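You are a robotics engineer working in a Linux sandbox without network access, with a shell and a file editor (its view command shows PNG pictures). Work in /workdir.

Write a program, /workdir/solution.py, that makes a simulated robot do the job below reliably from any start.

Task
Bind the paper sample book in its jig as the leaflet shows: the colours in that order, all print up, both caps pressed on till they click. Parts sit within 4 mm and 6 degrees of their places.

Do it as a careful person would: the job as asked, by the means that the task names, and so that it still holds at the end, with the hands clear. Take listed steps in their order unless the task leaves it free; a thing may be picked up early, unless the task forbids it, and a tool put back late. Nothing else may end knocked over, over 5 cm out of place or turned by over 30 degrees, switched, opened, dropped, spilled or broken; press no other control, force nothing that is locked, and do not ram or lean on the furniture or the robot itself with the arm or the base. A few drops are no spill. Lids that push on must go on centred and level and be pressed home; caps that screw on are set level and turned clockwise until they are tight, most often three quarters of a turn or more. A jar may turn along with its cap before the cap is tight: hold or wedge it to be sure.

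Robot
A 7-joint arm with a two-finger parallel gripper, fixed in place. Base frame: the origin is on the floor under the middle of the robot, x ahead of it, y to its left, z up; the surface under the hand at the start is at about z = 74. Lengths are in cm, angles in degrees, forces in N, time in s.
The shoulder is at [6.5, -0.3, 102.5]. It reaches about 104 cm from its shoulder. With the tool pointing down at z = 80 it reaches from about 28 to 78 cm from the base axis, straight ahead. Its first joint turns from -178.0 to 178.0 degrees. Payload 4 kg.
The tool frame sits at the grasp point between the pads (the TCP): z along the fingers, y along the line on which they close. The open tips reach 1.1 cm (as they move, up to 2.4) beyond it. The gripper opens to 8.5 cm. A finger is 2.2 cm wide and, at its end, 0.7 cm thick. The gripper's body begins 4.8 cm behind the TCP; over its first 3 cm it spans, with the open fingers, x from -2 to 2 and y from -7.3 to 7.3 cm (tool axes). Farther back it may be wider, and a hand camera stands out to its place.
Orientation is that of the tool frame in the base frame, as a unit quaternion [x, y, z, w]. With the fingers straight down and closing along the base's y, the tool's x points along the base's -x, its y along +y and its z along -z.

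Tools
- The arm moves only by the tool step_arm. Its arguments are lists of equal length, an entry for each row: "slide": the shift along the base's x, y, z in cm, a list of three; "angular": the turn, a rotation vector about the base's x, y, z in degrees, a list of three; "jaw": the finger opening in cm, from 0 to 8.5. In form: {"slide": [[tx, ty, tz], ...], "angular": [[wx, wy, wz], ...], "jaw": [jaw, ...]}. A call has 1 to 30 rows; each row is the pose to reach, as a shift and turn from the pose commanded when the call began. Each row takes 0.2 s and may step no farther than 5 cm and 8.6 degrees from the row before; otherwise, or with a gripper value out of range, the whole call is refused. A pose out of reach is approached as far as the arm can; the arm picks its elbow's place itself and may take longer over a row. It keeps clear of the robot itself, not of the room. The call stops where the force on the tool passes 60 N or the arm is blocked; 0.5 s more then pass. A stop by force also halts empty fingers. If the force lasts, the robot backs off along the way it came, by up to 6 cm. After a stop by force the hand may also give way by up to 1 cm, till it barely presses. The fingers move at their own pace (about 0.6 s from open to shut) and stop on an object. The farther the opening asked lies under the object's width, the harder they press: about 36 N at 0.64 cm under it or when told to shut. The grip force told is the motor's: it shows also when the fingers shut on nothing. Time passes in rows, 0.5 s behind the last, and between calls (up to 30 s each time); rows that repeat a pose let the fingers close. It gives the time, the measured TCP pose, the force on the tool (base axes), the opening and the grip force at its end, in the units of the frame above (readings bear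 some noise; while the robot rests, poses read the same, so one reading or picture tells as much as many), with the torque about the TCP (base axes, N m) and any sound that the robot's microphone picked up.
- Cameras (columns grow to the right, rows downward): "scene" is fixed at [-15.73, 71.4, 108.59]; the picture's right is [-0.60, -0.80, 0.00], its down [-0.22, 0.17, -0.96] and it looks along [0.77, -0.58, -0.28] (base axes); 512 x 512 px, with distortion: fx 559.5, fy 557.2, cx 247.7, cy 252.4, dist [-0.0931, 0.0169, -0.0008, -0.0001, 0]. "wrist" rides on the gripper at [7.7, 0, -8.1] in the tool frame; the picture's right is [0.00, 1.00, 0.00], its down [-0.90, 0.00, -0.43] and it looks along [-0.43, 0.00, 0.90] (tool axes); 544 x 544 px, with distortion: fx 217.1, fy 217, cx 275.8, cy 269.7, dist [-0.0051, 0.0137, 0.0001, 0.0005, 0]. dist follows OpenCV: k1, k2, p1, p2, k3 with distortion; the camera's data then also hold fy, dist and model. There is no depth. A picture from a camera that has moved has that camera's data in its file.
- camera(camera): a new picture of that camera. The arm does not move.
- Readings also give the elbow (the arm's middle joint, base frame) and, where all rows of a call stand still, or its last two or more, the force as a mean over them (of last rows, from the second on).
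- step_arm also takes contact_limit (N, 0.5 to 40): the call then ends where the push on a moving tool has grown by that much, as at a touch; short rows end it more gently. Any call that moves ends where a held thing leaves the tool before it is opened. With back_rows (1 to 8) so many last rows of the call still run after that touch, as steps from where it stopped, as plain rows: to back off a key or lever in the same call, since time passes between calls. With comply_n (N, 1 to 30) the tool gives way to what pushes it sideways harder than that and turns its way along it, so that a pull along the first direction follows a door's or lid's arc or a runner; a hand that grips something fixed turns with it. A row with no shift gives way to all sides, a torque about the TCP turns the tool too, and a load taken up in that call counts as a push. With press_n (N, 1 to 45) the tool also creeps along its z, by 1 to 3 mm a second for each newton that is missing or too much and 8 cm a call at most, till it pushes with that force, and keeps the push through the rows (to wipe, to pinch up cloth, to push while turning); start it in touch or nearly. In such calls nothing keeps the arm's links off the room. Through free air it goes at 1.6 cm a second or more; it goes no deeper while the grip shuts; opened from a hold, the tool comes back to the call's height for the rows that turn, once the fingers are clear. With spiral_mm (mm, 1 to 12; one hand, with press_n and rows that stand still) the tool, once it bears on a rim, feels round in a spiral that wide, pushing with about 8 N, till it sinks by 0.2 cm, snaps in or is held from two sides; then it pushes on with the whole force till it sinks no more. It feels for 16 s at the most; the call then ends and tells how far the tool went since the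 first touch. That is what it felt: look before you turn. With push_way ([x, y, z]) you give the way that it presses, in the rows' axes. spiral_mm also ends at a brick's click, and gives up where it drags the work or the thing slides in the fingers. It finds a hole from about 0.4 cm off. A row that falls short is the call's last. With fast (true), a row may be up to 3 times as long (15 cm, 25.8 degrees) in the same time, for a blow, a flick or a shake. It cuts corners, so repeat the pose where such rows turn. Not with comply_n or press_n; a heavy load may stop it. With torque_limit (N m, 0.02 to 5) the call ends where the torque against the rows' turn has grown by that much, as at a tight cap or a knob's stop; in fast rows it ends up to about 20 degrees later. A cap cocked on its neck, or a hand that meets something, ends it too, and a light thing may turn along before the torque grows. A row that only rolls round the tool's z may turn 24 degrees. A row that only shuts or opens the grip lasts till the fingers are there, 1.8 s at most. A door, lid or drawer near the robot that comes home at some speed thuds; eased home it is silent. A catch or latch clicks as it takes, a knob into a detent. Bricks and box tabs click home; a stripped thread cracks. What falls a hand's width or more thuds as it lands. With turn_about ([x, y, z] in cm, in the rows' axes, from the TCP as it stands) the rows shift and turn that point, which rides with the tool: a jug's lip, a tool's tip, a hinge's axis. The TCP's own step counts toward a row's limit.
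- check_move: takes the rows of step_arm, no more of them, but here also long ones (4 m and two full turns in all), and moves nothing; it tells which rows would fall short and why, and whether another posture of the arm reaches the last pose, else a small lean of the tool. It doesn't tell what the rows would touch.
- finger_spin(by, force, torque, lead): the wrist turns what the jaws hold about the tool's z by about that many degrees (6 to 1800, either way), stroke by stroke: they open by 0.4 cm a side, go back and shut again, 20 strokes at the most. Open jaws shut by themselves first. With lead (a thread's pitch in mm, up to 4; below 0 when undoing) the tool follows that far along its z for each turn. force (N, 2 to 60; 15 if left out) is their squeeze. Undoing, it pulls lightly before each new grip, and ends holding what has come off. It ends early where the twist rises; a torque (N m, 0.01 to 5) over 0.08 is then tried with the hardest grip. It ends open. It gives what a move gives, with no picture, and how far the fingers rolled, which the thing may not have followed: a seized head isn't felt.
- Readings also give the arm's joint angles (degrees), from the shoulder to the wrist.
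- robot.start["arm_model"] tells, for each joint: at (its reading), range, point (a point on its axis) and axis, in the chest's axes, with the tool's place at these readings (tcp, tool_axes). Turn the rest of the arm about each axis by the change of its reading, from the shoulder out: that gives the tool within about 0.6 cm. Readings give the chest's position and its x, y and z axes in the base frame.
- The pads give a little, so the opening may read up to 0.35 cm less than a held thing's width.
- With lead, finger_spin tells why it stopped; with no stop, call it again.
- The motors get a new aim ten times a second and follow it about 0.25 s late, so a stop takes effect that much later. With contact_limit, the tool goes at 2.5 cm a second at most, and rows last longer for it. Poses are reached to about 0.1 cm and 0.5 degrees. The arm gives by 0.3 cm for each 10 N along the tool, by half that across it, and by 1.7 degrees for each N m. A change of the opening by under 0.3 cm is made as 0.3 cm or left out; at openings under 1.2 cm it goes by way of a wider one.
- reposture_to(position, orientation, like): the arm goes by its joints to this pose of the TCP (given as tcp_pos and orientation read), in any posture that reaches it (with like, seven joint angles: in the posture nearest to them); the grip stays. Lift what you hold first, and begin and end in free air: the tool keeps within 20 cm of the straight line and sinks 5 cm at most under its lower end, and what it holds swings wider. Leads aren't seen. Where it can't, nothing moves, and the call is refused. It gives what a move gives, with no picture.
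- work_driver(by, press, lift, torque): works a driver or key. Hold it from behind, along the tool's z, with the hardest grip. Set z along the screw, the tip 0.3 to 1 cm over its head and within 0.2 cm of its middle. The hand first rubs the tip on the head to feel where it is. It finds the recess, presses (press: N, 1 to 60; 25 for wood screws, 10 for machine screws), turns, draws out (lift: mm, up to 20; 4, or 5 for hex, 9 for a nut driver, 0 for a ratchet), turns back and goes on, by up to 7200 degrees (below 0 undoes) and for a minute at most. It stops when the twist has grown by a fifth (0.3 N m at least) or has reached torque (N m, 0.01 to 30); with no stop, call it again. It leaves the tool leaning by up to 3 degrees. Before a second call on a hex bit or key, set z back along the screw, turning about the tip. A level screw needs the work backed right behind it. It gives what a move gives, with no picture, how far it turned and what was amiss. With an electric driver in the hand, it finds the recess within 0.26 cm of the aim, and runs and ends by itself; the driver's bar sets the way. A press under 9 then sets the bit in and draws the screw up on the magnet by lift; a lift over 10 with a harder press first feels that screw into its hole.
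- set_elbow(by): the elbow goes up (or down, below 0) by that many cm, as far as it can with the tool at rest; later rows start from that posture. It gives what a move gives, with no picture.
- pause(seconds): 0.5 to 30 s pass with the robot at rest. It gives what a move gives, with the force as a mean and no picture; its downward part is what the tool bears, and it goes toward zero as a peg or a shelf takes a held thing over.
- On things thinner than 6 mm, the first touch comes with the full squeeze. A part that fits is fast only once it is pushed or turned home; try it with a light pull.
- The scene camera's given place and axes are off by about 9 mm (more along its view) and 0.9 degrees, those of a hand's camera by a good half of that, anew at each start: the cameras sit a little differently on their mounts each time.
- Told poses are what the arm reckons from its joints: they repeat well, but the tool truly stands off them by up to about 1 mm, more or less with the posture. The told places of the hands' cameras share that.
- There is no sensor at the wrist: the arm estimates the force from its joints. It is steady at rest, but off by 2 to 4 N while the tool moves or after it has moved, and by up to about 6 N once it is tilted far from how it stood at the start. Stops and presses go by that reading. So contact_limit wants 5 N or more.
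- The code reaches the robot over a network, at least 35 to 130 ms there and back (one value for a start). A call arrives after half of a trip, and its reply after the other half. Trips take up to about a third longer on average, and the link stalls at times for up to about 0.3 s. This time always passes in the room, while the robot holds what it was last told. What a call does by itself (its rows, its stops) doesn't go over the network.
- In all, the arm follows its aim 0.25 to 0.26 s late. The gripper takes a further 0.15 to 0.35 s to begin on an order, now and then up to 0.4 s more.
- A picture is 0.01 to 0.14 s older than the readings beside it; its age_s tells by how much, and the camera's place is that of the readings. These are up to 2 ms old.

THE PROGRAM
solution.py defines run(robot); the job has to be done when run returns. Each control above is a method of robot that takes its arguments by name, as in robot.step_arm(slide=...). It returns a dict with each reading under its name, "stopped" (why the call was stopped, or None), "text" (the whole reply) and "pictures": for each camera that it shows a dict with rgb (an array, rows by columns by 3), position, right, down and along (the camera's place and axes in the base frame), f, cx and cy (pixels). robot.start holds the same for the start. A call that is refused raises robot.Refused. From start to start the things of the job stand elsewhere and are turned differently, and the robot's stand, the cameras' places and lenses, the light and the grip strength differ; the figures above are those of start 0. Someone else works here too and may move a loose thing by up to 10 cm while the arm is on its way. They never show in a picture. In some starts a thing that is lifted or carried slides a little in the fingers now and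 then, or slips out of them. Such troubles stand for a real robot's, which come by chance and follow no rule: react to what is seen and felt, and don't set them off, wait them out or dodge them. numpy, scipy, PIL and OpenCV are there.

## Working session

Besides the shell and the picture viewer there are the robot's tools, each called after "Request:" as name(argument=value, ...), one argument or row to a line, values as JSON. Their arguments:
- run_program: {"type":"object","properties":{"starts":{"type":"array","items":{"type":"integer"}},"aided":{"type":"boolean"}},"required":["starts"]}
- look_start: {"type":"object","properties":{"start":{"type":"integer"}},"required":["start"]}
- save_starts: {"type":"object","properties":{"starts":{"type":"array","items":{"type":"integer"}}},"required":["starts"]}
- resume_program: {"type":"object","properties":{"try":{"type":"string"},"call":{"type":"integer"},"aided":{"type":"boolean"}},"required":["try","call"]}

Start 0 reads:
t: 0.0
tcp_pos: [26.96, 37.22, 108.29]
orientation: [-0.001, 1.0, 0.001, 0.0]
contact_force: [0.0, 0.0, 0.0]
moment: [0.0, 0.0, 0.0]
gripper_width: 8.51
grip_force: 0.2
joint angles: [59.5, 15.9, -1.2, 81.0, 0.3, 83.1, 119.3]
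elbow: [12.29, 9.61, 142.99]
chest position: [-0.0, 0.01, 102.48]
chest axes: [[1.0, 0.0, 0.0], [0.0, 1.0, 0.0], [0.0, 0.0, 1.0]]
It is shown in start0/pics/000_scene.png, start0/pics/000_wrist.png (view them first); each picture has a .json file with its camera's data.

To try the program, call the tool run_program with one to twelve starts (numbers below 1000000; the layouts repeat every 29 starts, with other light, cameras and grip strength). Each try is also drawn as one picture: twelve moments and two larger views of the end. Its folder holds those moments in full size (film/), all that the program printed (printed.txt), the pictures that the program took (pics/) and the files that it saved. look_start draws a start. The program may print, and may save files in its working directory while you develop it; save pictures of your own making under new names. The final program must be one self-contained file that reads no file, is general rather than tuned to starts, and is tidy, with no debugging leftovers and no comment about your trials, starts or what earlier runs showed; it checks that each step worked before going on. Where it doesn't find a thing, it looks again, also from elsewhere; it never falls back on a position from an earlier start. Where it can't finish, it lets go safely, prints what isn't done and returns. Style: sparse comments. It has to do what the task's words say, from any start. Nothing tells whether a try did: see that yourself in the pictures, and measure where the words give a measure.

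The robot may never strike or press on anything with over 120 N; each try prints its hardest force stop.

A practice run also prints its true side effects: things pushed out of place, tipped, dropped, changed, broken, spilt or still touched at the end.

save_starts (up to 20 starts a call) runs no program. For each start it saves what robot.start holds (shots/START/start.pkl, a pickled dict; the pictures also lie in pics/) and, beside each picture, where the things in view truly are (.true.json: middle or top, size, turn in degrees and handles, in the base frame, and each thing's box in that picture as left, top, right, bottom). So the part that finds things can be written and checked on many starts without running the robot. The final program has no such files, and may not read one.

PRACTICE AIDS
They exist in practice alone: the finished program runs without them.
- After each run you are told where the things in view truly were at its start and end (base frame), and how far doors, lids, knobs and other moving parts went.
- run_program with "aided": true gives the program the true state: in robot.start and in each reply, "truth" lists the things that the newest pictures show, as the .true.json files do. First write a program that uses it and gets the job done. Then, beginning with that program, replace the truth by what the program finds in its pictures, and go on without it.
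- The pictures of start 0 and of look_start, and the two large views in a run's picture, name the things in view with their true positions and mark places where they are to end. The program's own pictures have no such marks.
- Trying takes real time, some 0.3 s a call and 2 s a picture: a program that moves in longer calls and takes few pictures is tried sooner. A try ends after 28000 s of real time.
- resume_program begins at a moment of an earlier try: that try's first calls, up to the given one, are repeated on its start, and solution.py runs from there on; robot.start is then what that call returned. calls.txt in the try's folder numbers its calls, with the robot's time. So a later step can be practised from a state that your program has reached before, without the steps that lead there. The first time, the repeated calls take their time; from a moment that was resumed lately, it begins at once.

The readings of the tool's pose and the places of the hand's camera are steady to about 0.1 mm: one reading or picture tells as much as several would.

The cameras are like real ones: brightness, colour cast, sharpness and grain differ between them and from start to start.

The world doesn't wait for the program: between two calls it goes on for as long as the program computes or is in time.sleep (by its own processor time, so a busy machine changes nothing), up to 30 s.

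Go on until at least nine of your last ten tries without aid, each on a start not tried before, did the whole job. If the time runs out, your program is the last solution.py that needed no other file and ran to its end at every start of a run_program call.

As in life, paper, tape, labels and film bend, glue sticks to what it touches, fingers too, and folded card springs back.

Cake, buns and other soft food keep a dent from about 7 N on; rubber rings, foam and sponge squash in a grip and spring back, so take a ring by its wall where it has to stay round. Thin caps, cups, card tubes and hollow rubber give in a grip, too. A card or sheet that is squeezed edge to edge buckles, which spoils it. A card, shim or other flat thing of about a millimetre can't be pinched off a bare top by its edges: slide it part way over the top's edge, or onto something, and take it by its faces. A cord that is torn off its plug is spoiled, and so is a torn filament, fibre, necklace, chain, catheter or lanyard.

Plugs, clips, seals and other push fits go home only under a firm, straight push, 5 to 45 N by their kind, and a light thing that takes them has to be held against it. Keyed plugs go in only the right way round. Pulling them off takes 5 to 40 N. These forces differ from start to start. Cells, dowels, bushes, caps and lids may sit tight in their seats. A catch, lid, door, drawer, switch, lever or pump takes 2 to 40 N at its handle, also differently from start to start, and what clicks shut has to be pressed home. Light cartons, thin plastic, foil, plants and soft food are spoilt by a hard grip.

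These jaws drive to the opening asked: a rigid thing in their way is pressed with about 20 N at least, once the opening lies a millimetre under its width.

```bash
cd /workdir; ls -laR . | head -50; cat start0/pics/*.json; nproc; python3 -c "import cv2, scipy, numpy; print(cv2.__version__, scipy.__version__, numpy.__version__)"
```

```text
.:
total 16
drwxr-xr-x  4 agent agent 4096 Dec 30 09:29 .
drwxr-xr-x 22 root  root  4096 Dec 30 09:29 ..
drwxr-xr-x  2 agent agent 4096 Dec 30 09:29 pics
drwxr-xr-x  3 agent agent 4096 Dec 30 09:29 start0

./pics:
total 8
drwxr-xr-x 2 agent agent 4096 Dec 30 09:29 .
drwxr-xr-x 4 agent agent 4096 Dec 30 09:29 ..

./start0:
total 12
drwxr-xr-x 3 agent agent 4096 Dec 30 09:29 .
drwxr-xr-x 4 agent agent 4096 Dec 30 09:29 ..
drwxr-xr-x 2 agent agent 4096 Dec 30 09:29 pics

./start0/pics:
total 808
drwxr-xr-x 2 agent agent   4096 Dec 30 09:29 .
drwxr-xr-x 3 agent agent   4096 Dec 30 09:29 ..
-rw-r--r-- 1 agent agent    277 Jan  1  1970 000_scene.json
-rw-r--r-- 1 agent agent 347279 Jan  1  1970 000_scene.png
-rw-r--r-- 1 agent agent    271 Jan  1  1970 000_wrist.json
-rw-r--r-- 1 agent agent 459723 Jan  1  1970 000_wrist.png
{"position": [-15.73, 71.4, 108.59], "right": [-0.6011, -0.7992, 0.0], "down": [-0.2204, 0.1658, -0.9612], "along": [0.7682, -0.5777, -0.2758], "f": 559.5, "cx": 247.7, "cy": 252.4, "fy": 557.2, "dist": [-0.0931, 0.0169, -0.0008, -0.0001, 0], "model": "radial", "age_s": 0.039}{"position": [19.3, 37.13, 116.41], "right": [-0.0003, 1.0, 0.0014], "down": [0.9024, -0.0004, 0.4311], "along": [0.4311, 0.0014, -0.9024], "f": 217.1, "cx": 275.8, "cy": 269.7, "fy": 217.0, "dist": [-0.0051, 0.0137, 0.0001, 0.0005, 0], "model": "radial", "age_s": 0.033}2
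4.12.0 1.16.1 2.3.5
```

View /workdir/start0/pics/000_scene.png

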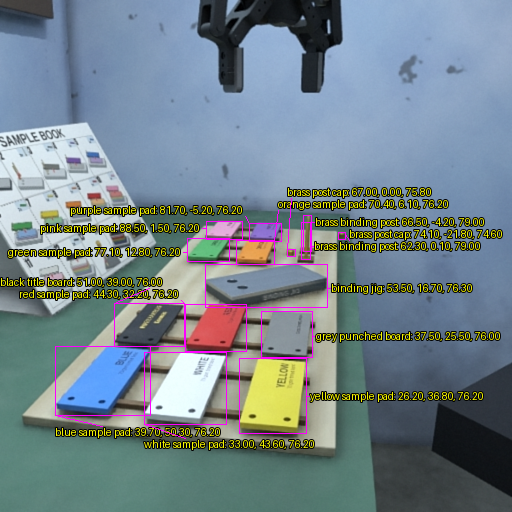

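View /workdir/start0/pics/000_wrist.png

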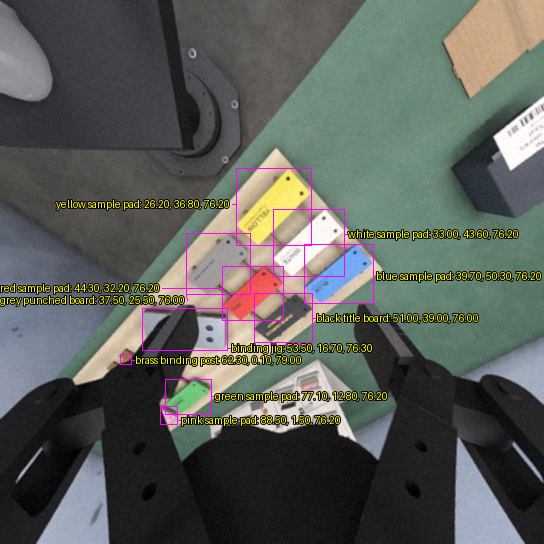

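Request:
save_starts(
  starts=[0,1,2,3,4,5,6,7,8,9,10,11,12,13,14,15,16,17,18,19],
)

```text
shots/0: start.pkl, pics/000_scene.true.json, pics/000_wrist.true.json
shots/1: start.pkl, pics/000_scene.true.json, pics/000_wrist.true.json
shots/2: start.pkl, pics/000_scene.true.json, pics/000_wrist.true.json
shots/3: start.pkl, pics/000_scene.true.json, pics/000_wrist.true.json
shots/4: start.pkl, pics/000_scene.true.json, pics/000_wrist.true.json
shots/5: start.pkl, pics/000_scene.true.json, pics/000_wrist.true.json
shots/6: start.pkl, pics/000_scene.true.json, pics/000_wrist.true.json
shots/7: start.pkl, pics/000_scene.true.json, pics/000_wrist.true.json
shots/8: start.pkl, pics/000_scene.true.json, pics/000_wrist.true.json
shots/9: start.pkl, pics/000_scene.true.json, pics/000_wrist.true.json
shots/10: start.pkl, pics/000_scene.true.json, pics/000_wrist.true.json
shots/11: start.pkl, pics/000_scene.true.json, pics/000_wrist.true.json
shots/12: start.pkl, pics/000_scene.true.json, pics/000_wrist.true.json
shots/13: start.pkl, pics/000_scene.true.json, pics/000_wrist.true.json
shots/14: start.pkl, pics/000_scene.true.json, pics/000_wrist.true.json
shots/15: start.pkl, pics/000_scene.true.json, pics/000_wrist.true.json
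shots/16: start.pkl, pics/000_scene.true.json, pics/000_wrist.true.json
shots/17: start.pkl, pics/000_scene.true.json, pics/000_wrist.true.json
shots/18: start.pkl, pics/000_scene.true.json, pics/000_wrist.true.json
shots/19: start.pkl, pics/000_scene.true.json, pics/000_wrist.true.json
```

Request:
look_start(
  start=1,
)

```text
t: 0.0
tcp_pos: [51.48, 9.08, 101.61]
orientation: [0.001, 1.0, 0.0, 0.0]
contact_force: [0.0, 0.0, 0.0]
moment: [0.0, 0.0, 0.0]
gripper_width: 8.53
grip_force: 0.1
joint angles: [-20.2, 31.4, -52.2, 82.3, 24.8, 78.3, 147.1]
elbow: [25.91, -8.18, 138.71]
chest position: [-0.0, -0.01, 102.49]
chest axes: [[1.0, 0.0, 0.0], [0.0, 1.0, 0.0], [0.0, 0.0, 1.0]]
pictures: runs/002_start1/pics/000_scene.png, runs/002_start1/pics/000_wrist.png
```

```bash
cd /workdir; ls -R shots/0 runs; cat shots/0/pics/000_scene.true.json; echo; cat shots/0/pics/000_wrist.true.json; python3 -c "
import pickle
s=pickle.load(open('shots/0/start.pkl','rb'))
for k,v in s.items():
    if k=='pictures':
        for c,p in v.items():
            print(c,{a:(b if a!='rgb' else b.shape) for a,b in p.items()})
    else: print(k,v)
"
```

```text
runs:
002_start1

runs/002_start1:
pics

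runs/002_start1/pics:
000_scene.json
000_scene.png
000_wrist.json
000_wrist.png

shots/0:
pics
start.pkl

shots/0/pics:
000_scene.json
000_scene.png
000_scene.true.json
000_wrist.json
000_wrist.png
000_wrist.true.json
{"time_s": 0.0, "things": [{"name": "binding jig", "centre": [53.5, 16.7, 76.3], "size": [18.0, 9.0, 2.2], "yaw": -96.0, "tilt": 0, "foot_top_z": [75.2, 77.4], "box": [205, 264, 327, 307]}, {"name": "grey punched board", "centre": [37.5, 25.5, 76.0], "size": [13.5, 5.6, 0.3], "yaw": -45.0, "tilt": 0, "foot_top_z": [75.9, 76.2], "box": [261, 311, 312, 357]}, {"name": "purple sample pad", "centre": [81.7, -5.2, 76.2], "size": [13.5, 5.6, 0.7], "yaw": -45.0, "tilt": 0, "foot_top_z": [75.9, 76.6], "box": [249, 223, 281, 241]}, {"name": "blue sample pad", "centre": [39.7, 50.3, 76.2], "size": [13.5, 5.6, 0.7], "yaw": -45.0, "tilt": 0, "foot_top_z": [75.9, 76.6], "box": [55, 346, 150, 415]}, {"name": "green sample pad", "centre": [77.1, 12.8, 76.2], "size": [13.5, 5.6, 0.7], "yaw": -45.0, "tilt": 0, "foot_top_z": [75.9, 76.6], "box": [187, 238, 229, 261]}, {"name": "yellow sample pad", "centre": [26.2, 36.8, 76.2], "size": [13.5, 5.6, 0.7], "yaw": -45.0, "tilt": 0, "foot_top_z": [75.9, 76.6], "box": [239, 358, 306, 433]}, {"name": "orange sample pad", "centre": [70.4, 6.1, 76.2], "size": [13.5, 5.6, 0.7], "yaw": -45.0, "tilt": 0, "foot_top_z": [75.9, 76.6], "box": [236, 240, 274, 264]}, {"name": "red sample pad", "centre": [44.3, 32.2, 76.2], "size": [13.5, 5.6, 0.7], "yaw": -45.0, "tilt": 0, "foot_top_z": [75.9, 76.6], "box": [185, 304, 246, 351]}, {"name": "pink sample pad", "centre": [88.5, 1.5, 76.2], "size": [13.5, 5.6, 0.7], "yaw": -45.0, "tilt": 0, "foot_top_z": [75.9, 76.6], "box": [206, 221, 242, 239]}, {"name": "white sample pad", "centre": [33.0, 43.6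, 76.2], "size": [13.5, 5.6, 0.7], "yaw": -45.0, "tilt": 0, "foot_top_z": [75.9, 76.6], "box": [144, 352, 226, 424]}, {"name": "black title board", "centre": [51.0, 39.0, 76.0], "size": [13.5, 5.6, 0.3], "yaw": -45.0, "tilt": 0, "foot_top_z": [75.9, 76.2], "box": [114, 303, 184, 346]}, {"name": "brass binding post", "centre": [62.3, 0.1, 79.0], "size": [1.6, 1.6, 7.6], "yaw": -45.0, "tilt": 0, "foot_top_z": [75.2, 82.8], "box": [301, 222, 310, 259]}, {"name": "brass binding post", "centre": [66.5, -4.2, 79.0], "size": [1.6, 1.6, 7.6], "yaw": -45.0, "tilt": 0, "foot_top_z": [75.2, 82.8], "box": [303, 215, 311, 251]}, {"name": "brass post cap", "centre": [74.1, -21.8, 74.6], "size": [1.6, 1.6, 1.2], "yaw": -100.0, "tilt": 0, "foot_top_z": [74.0, 75.2], "box": [338, 232, 345, 239]}, {"name": "brass post cap", "centre": [67.0, 0.0, 75.8], "size": [1.6, 1.6, 1.2], "yaw": 2.0, "tilt": 0, "foot_top_z": [75.2, 76.4], "box": [287, 249, 295, 256]}]}
{"time_s": 0.0, "things": [{"name": "binding jig", "centre": [53.5, 16.7, 76.3], "size": [18.0, 9.0, 2.2], "yaw": -96.0, "tilt": 0, "foot_top_z": [75.2, 77.4], "box": [142, 308, 227, 350]}, {"name": "grey punched board", "centre": [37.5, 25.5, 76.0], "size": [13.5, 5.6, 0.3], "yaw": -45.0, "tilt": 0, "foot_top_z": [75.9, 76.2], "box": [186, 233, 250, 294]}, {"name": "purple sample pad", "centre": [81.7, -5.2, 76.2], "size": [13.5, 5.6, 0.7], "yaw": -45.0, "tilt": 0, "foot_top_z": [75.9, 76.6]}, {"name": "blue sample pad", "centre": [39.7, 50.3, 76.2], "size": [13.5, 5.6, 0.7], "yaw": -45.0, "tilt": 0, "foot_top_z": [75.9, 76.6], "box": [304, 244, 373, 303]}, {"name": "green sample pad", "centre": [77.1, 12.8, 76.2], "size": [13.5, 5.6, 0.7], "yaw": -45.0, "tilt": 0, "foot_top_z": [75.9, 76.6], "box": [165, 379, 211, 414]}, {"name": "yellow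 sample pad", "centre": [26.2, 36.8, 76.2], "size": [13.5, 5.6, 0.7], "yaw": -45.0, "tilt": 0, "foot_top_z": [75.9, 76.6], "box": [236, 168, 311, 245]}, {"name": "orange sample pad", "centre": [70.4, 6.1, 76.2], "size": [13.5, 5.6, 0.7], "yaw": -45.0, "tilt": 0, "foot_top_z": [75.9, 76.6]}, {"name": "red sample pad", "centre": [44.3, 32.2, 76.2], "size": [13.5, 5.6, 0.7], "yaw": -45.0, "tilt": 0, "foot_top_z": [75.9, 76.6], "box": [222, 266, 283, 320]}, {"name": "pink sample pad", "centre": [88.5, 1.5, 76.2], "size": [13.5, 5.6, 0.7], "yaw": -45.0, "tilt": 0, "foot_top_z": [75.9, 76.6], "box": [160, 406, 177, 424]}, {"name": "white sample pad", "centre": [33.0, 43.6, 76.2], "size": [13.5, 5.6, 0.7], "yaw": -45.0, "tilt": 0, "foot_top_z": [75.9, 76.6], "box": [273, 209, 344, 276]}, {"name": "black title board", "centre": [51.0, 39.0, 76.0], "size": [13.5, 5.6, 0.3], "yaw": -45.0, "tilt": 0, "foot_top_z": [75.9, 76.2], "box": [254, 293, 312, 342]}, {"name": "brass binding post", "centre": [62.3, 0.1, 79.0], "size": [1.6, 1.6, 7.6], "yaw": -45.0, "tilt": 0, "foot_top_z": [75.2, 82.8], "box": [120, 354, 131, 364]}, {"name": "brass binding post", "centre": [66.5, -4.2, 79.0], "size": [1.6, 1.6, 7.6], "yaw": -45.0, "tilt": 0, "foot_top_z": [75.2, 82.8]}, {"name": "brass post cap", "centre": [74.1, -21.8, 74.6], "size": [1.6, 1.6, 1.2], "yaw": -100.0, "tilt": 0, "foot_top_z": [74.0, 75.2]}, {"name": "brass post cap", "centre": [67.0, 0.0, 75.8], "size": [1.6, 1.6, 1.2], "yaw": 2.0, "tilt": 0, "foot_top_z": [75.2, 76.4]}]}stopped None
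text t: 0.0
tcp_pos: [26.96, 37.22, 108.29]
orientation: [-0.001, 1.0, 0.001, 0.0]
contact_force: [0.0, 0.0, 0.0]
moment: [0.0, 0.0, 0.0]
gripper_width: 8.51
grip_force: 0.2
joint angles: [59.5, 15.9, -1.2, 81.0, 0.3, 83.1, 119.3]
elbow: [12.29, 9.61, 142.99]
chest position: [-0.0, 0.01, 102.48]
chest axes: [[1.0, 0.0, 0.0], [0.0, 1.0, 0.0], [0.0, 0.0, 1.0]]
t 0.0
tcp_pos [26.96, 37.22, 108.29]
orientation [-0.001, 1.0, 0.001, 0.0]
contact_force [0.0, 0.0, 0.0]
moment [0.0, 0.0, 0.0]
gripper_width 8.51
grip_force 0.2
joint angles [59.5, 15.9, -1.2, 81.0, 0.3, 83.1, 119.3]
elbow [12.29, 9.61, 142.99]
chest position [-0.0, 0.01, 102.48]
chest axes [[1.0, 0.0, 0.0], [0.0, 1.0, 0.0], [0.0, 0.0, 1.0]]
scene {'position': array([-15.73,  71.4 , 108.59]), 'right': array([-0.6011, -0.7992,  0.    ]), 'down': array([-0.2204,  0.1658, -0.9612]), 'along': array([ 0.7682, -0.5777, -0.2758]), 'f': 559.5, 'cx': 247.7, 'cy': 252.4, 'fy': 557.2, 'dist': array([-0.0931,  0.0169, -0.0008, -0.0001,  0.    ]), 'model': 'radial', 'age_s': 0.039, 'rgb': (512, 512, 3)}
wrist {'position': array([ 19.3 ,  37.13, 116.41]), 'right': array([-3.0e-04,  1.0e+00,  1.4e-03]), 'down': array([ 9.024e-01, -4.000e-04,  4.311e-01]), 'along': array([ 0.4311,  0.0014, -0.9024]), 'f': 217.1, 'cx': 275.8, 'cy': 269.7, 'fy': 217.0, 'dist': array([-0.0051,  0.0137,  0.0001,  0.0005,  0.    ]), 'model': 'radial', 'age_s': 0.033, 'rgb': (544, 544, 3)}
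arm_model {'at': [59.54, 15.87, -1.19, 80.95, 0.3, 83.12, 119.35], 'range': [[-175.0, 175.0], [-126.0, 126.0], [-175.0, 175.0], [2.0, 145.0], [-175.0, 175.0], [-117.0, 117.0], [-175.0, 175.0]], 'point': [[6.0, 0.0, -12.84], [6.46, -0.27, 0.0], [9.93, 4.36, 20.24], [12.29, 9.63, 40.48], [21.86, 28.0, 38.0], [26.99, 37.18, 36.75], [26.97, 37.21, 20.0]], 'axis': [[0.0, 0.0, 1.0], [-0.862, 0.507, 0.0], [-0.1386, -0.2357, -0.9619], [-0.8719, 0.4897, 0.0057], [-0.4857, -0.8661, 0.1187], [-0.8722, 0.4892, 0.0005], [-0.0001, -0.0011, 1.0]], 'slides': [False, False, False, False, False, False, False], 'tcp': [26.97, 37.22, 5.8], 'tool_axes': [[-1.0, -0.0011, -0.0001], [-0.0011, 1.0, 0.0011], [0.0001, 0.0011, -1.0]]}
```

View /workdir/runs/002_start1/pics/000_scene.png

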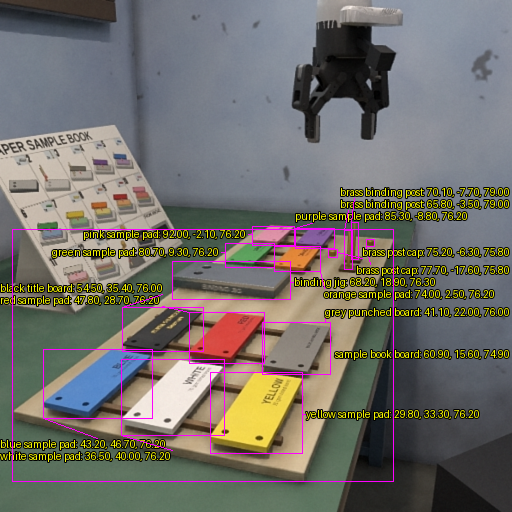

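View /workdir/runs/002_start1/pics/000_wrist.png

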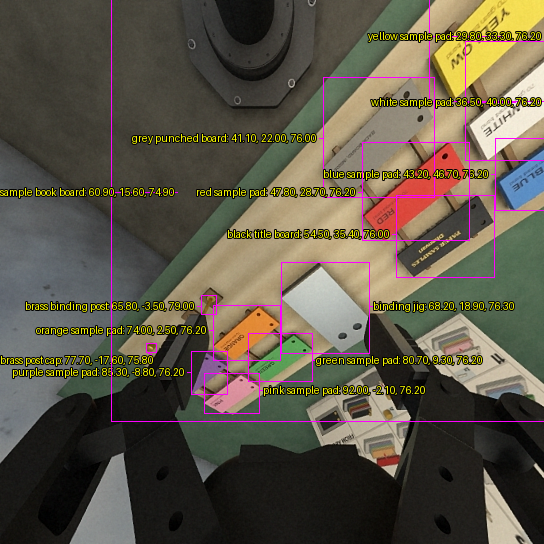

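Request:
save_starts(
  starts=[20,21,22,23,24,25,26,27,28,29,30,31,58],
)

```text
shots/20: start.pkl, pics/000_scene.true.json, pics/000_wrist.true.json
shots/21: start.pkl, pics/000_scene.true.json, pics/000_wrist.true.json
shots/22: start.pkl, pics/000_scene.true.json, pics/000_wrist.true.json
shots/23: start.pkl, pics/000_scene.true.json, pics/000_wrist.true.json
shots/24: start.pkl, pics/000_scene.true.json, pics/000_wrist.true.json
shots/25: start.pkl, pics/000_scene.true.json, pics/000_wrist.true.json
shots/26: start.pkl, pics/000_scene.true.json, pics/000_wrist.true.json
shots/27: start.pkl, pics/000_scene.true.json, pics/000_wrist.true.json
shots/28: start.pkl, pics/000_scene.true.json, pics/000_wrist.true.json
shots/29: start.pkl, pics/000_scene.true.json, pics/000_wrist.true.json
shots/30: start.pkl, pics/000_scene.true.json, pics/000_wrist.true.json
shots/31: start.pkl, pics/000_scene.true.json, pics/000_wrist.true.json
shots/58: start.pkl, pics/000_scene.true.json, pics/000_wrist.true.json
```

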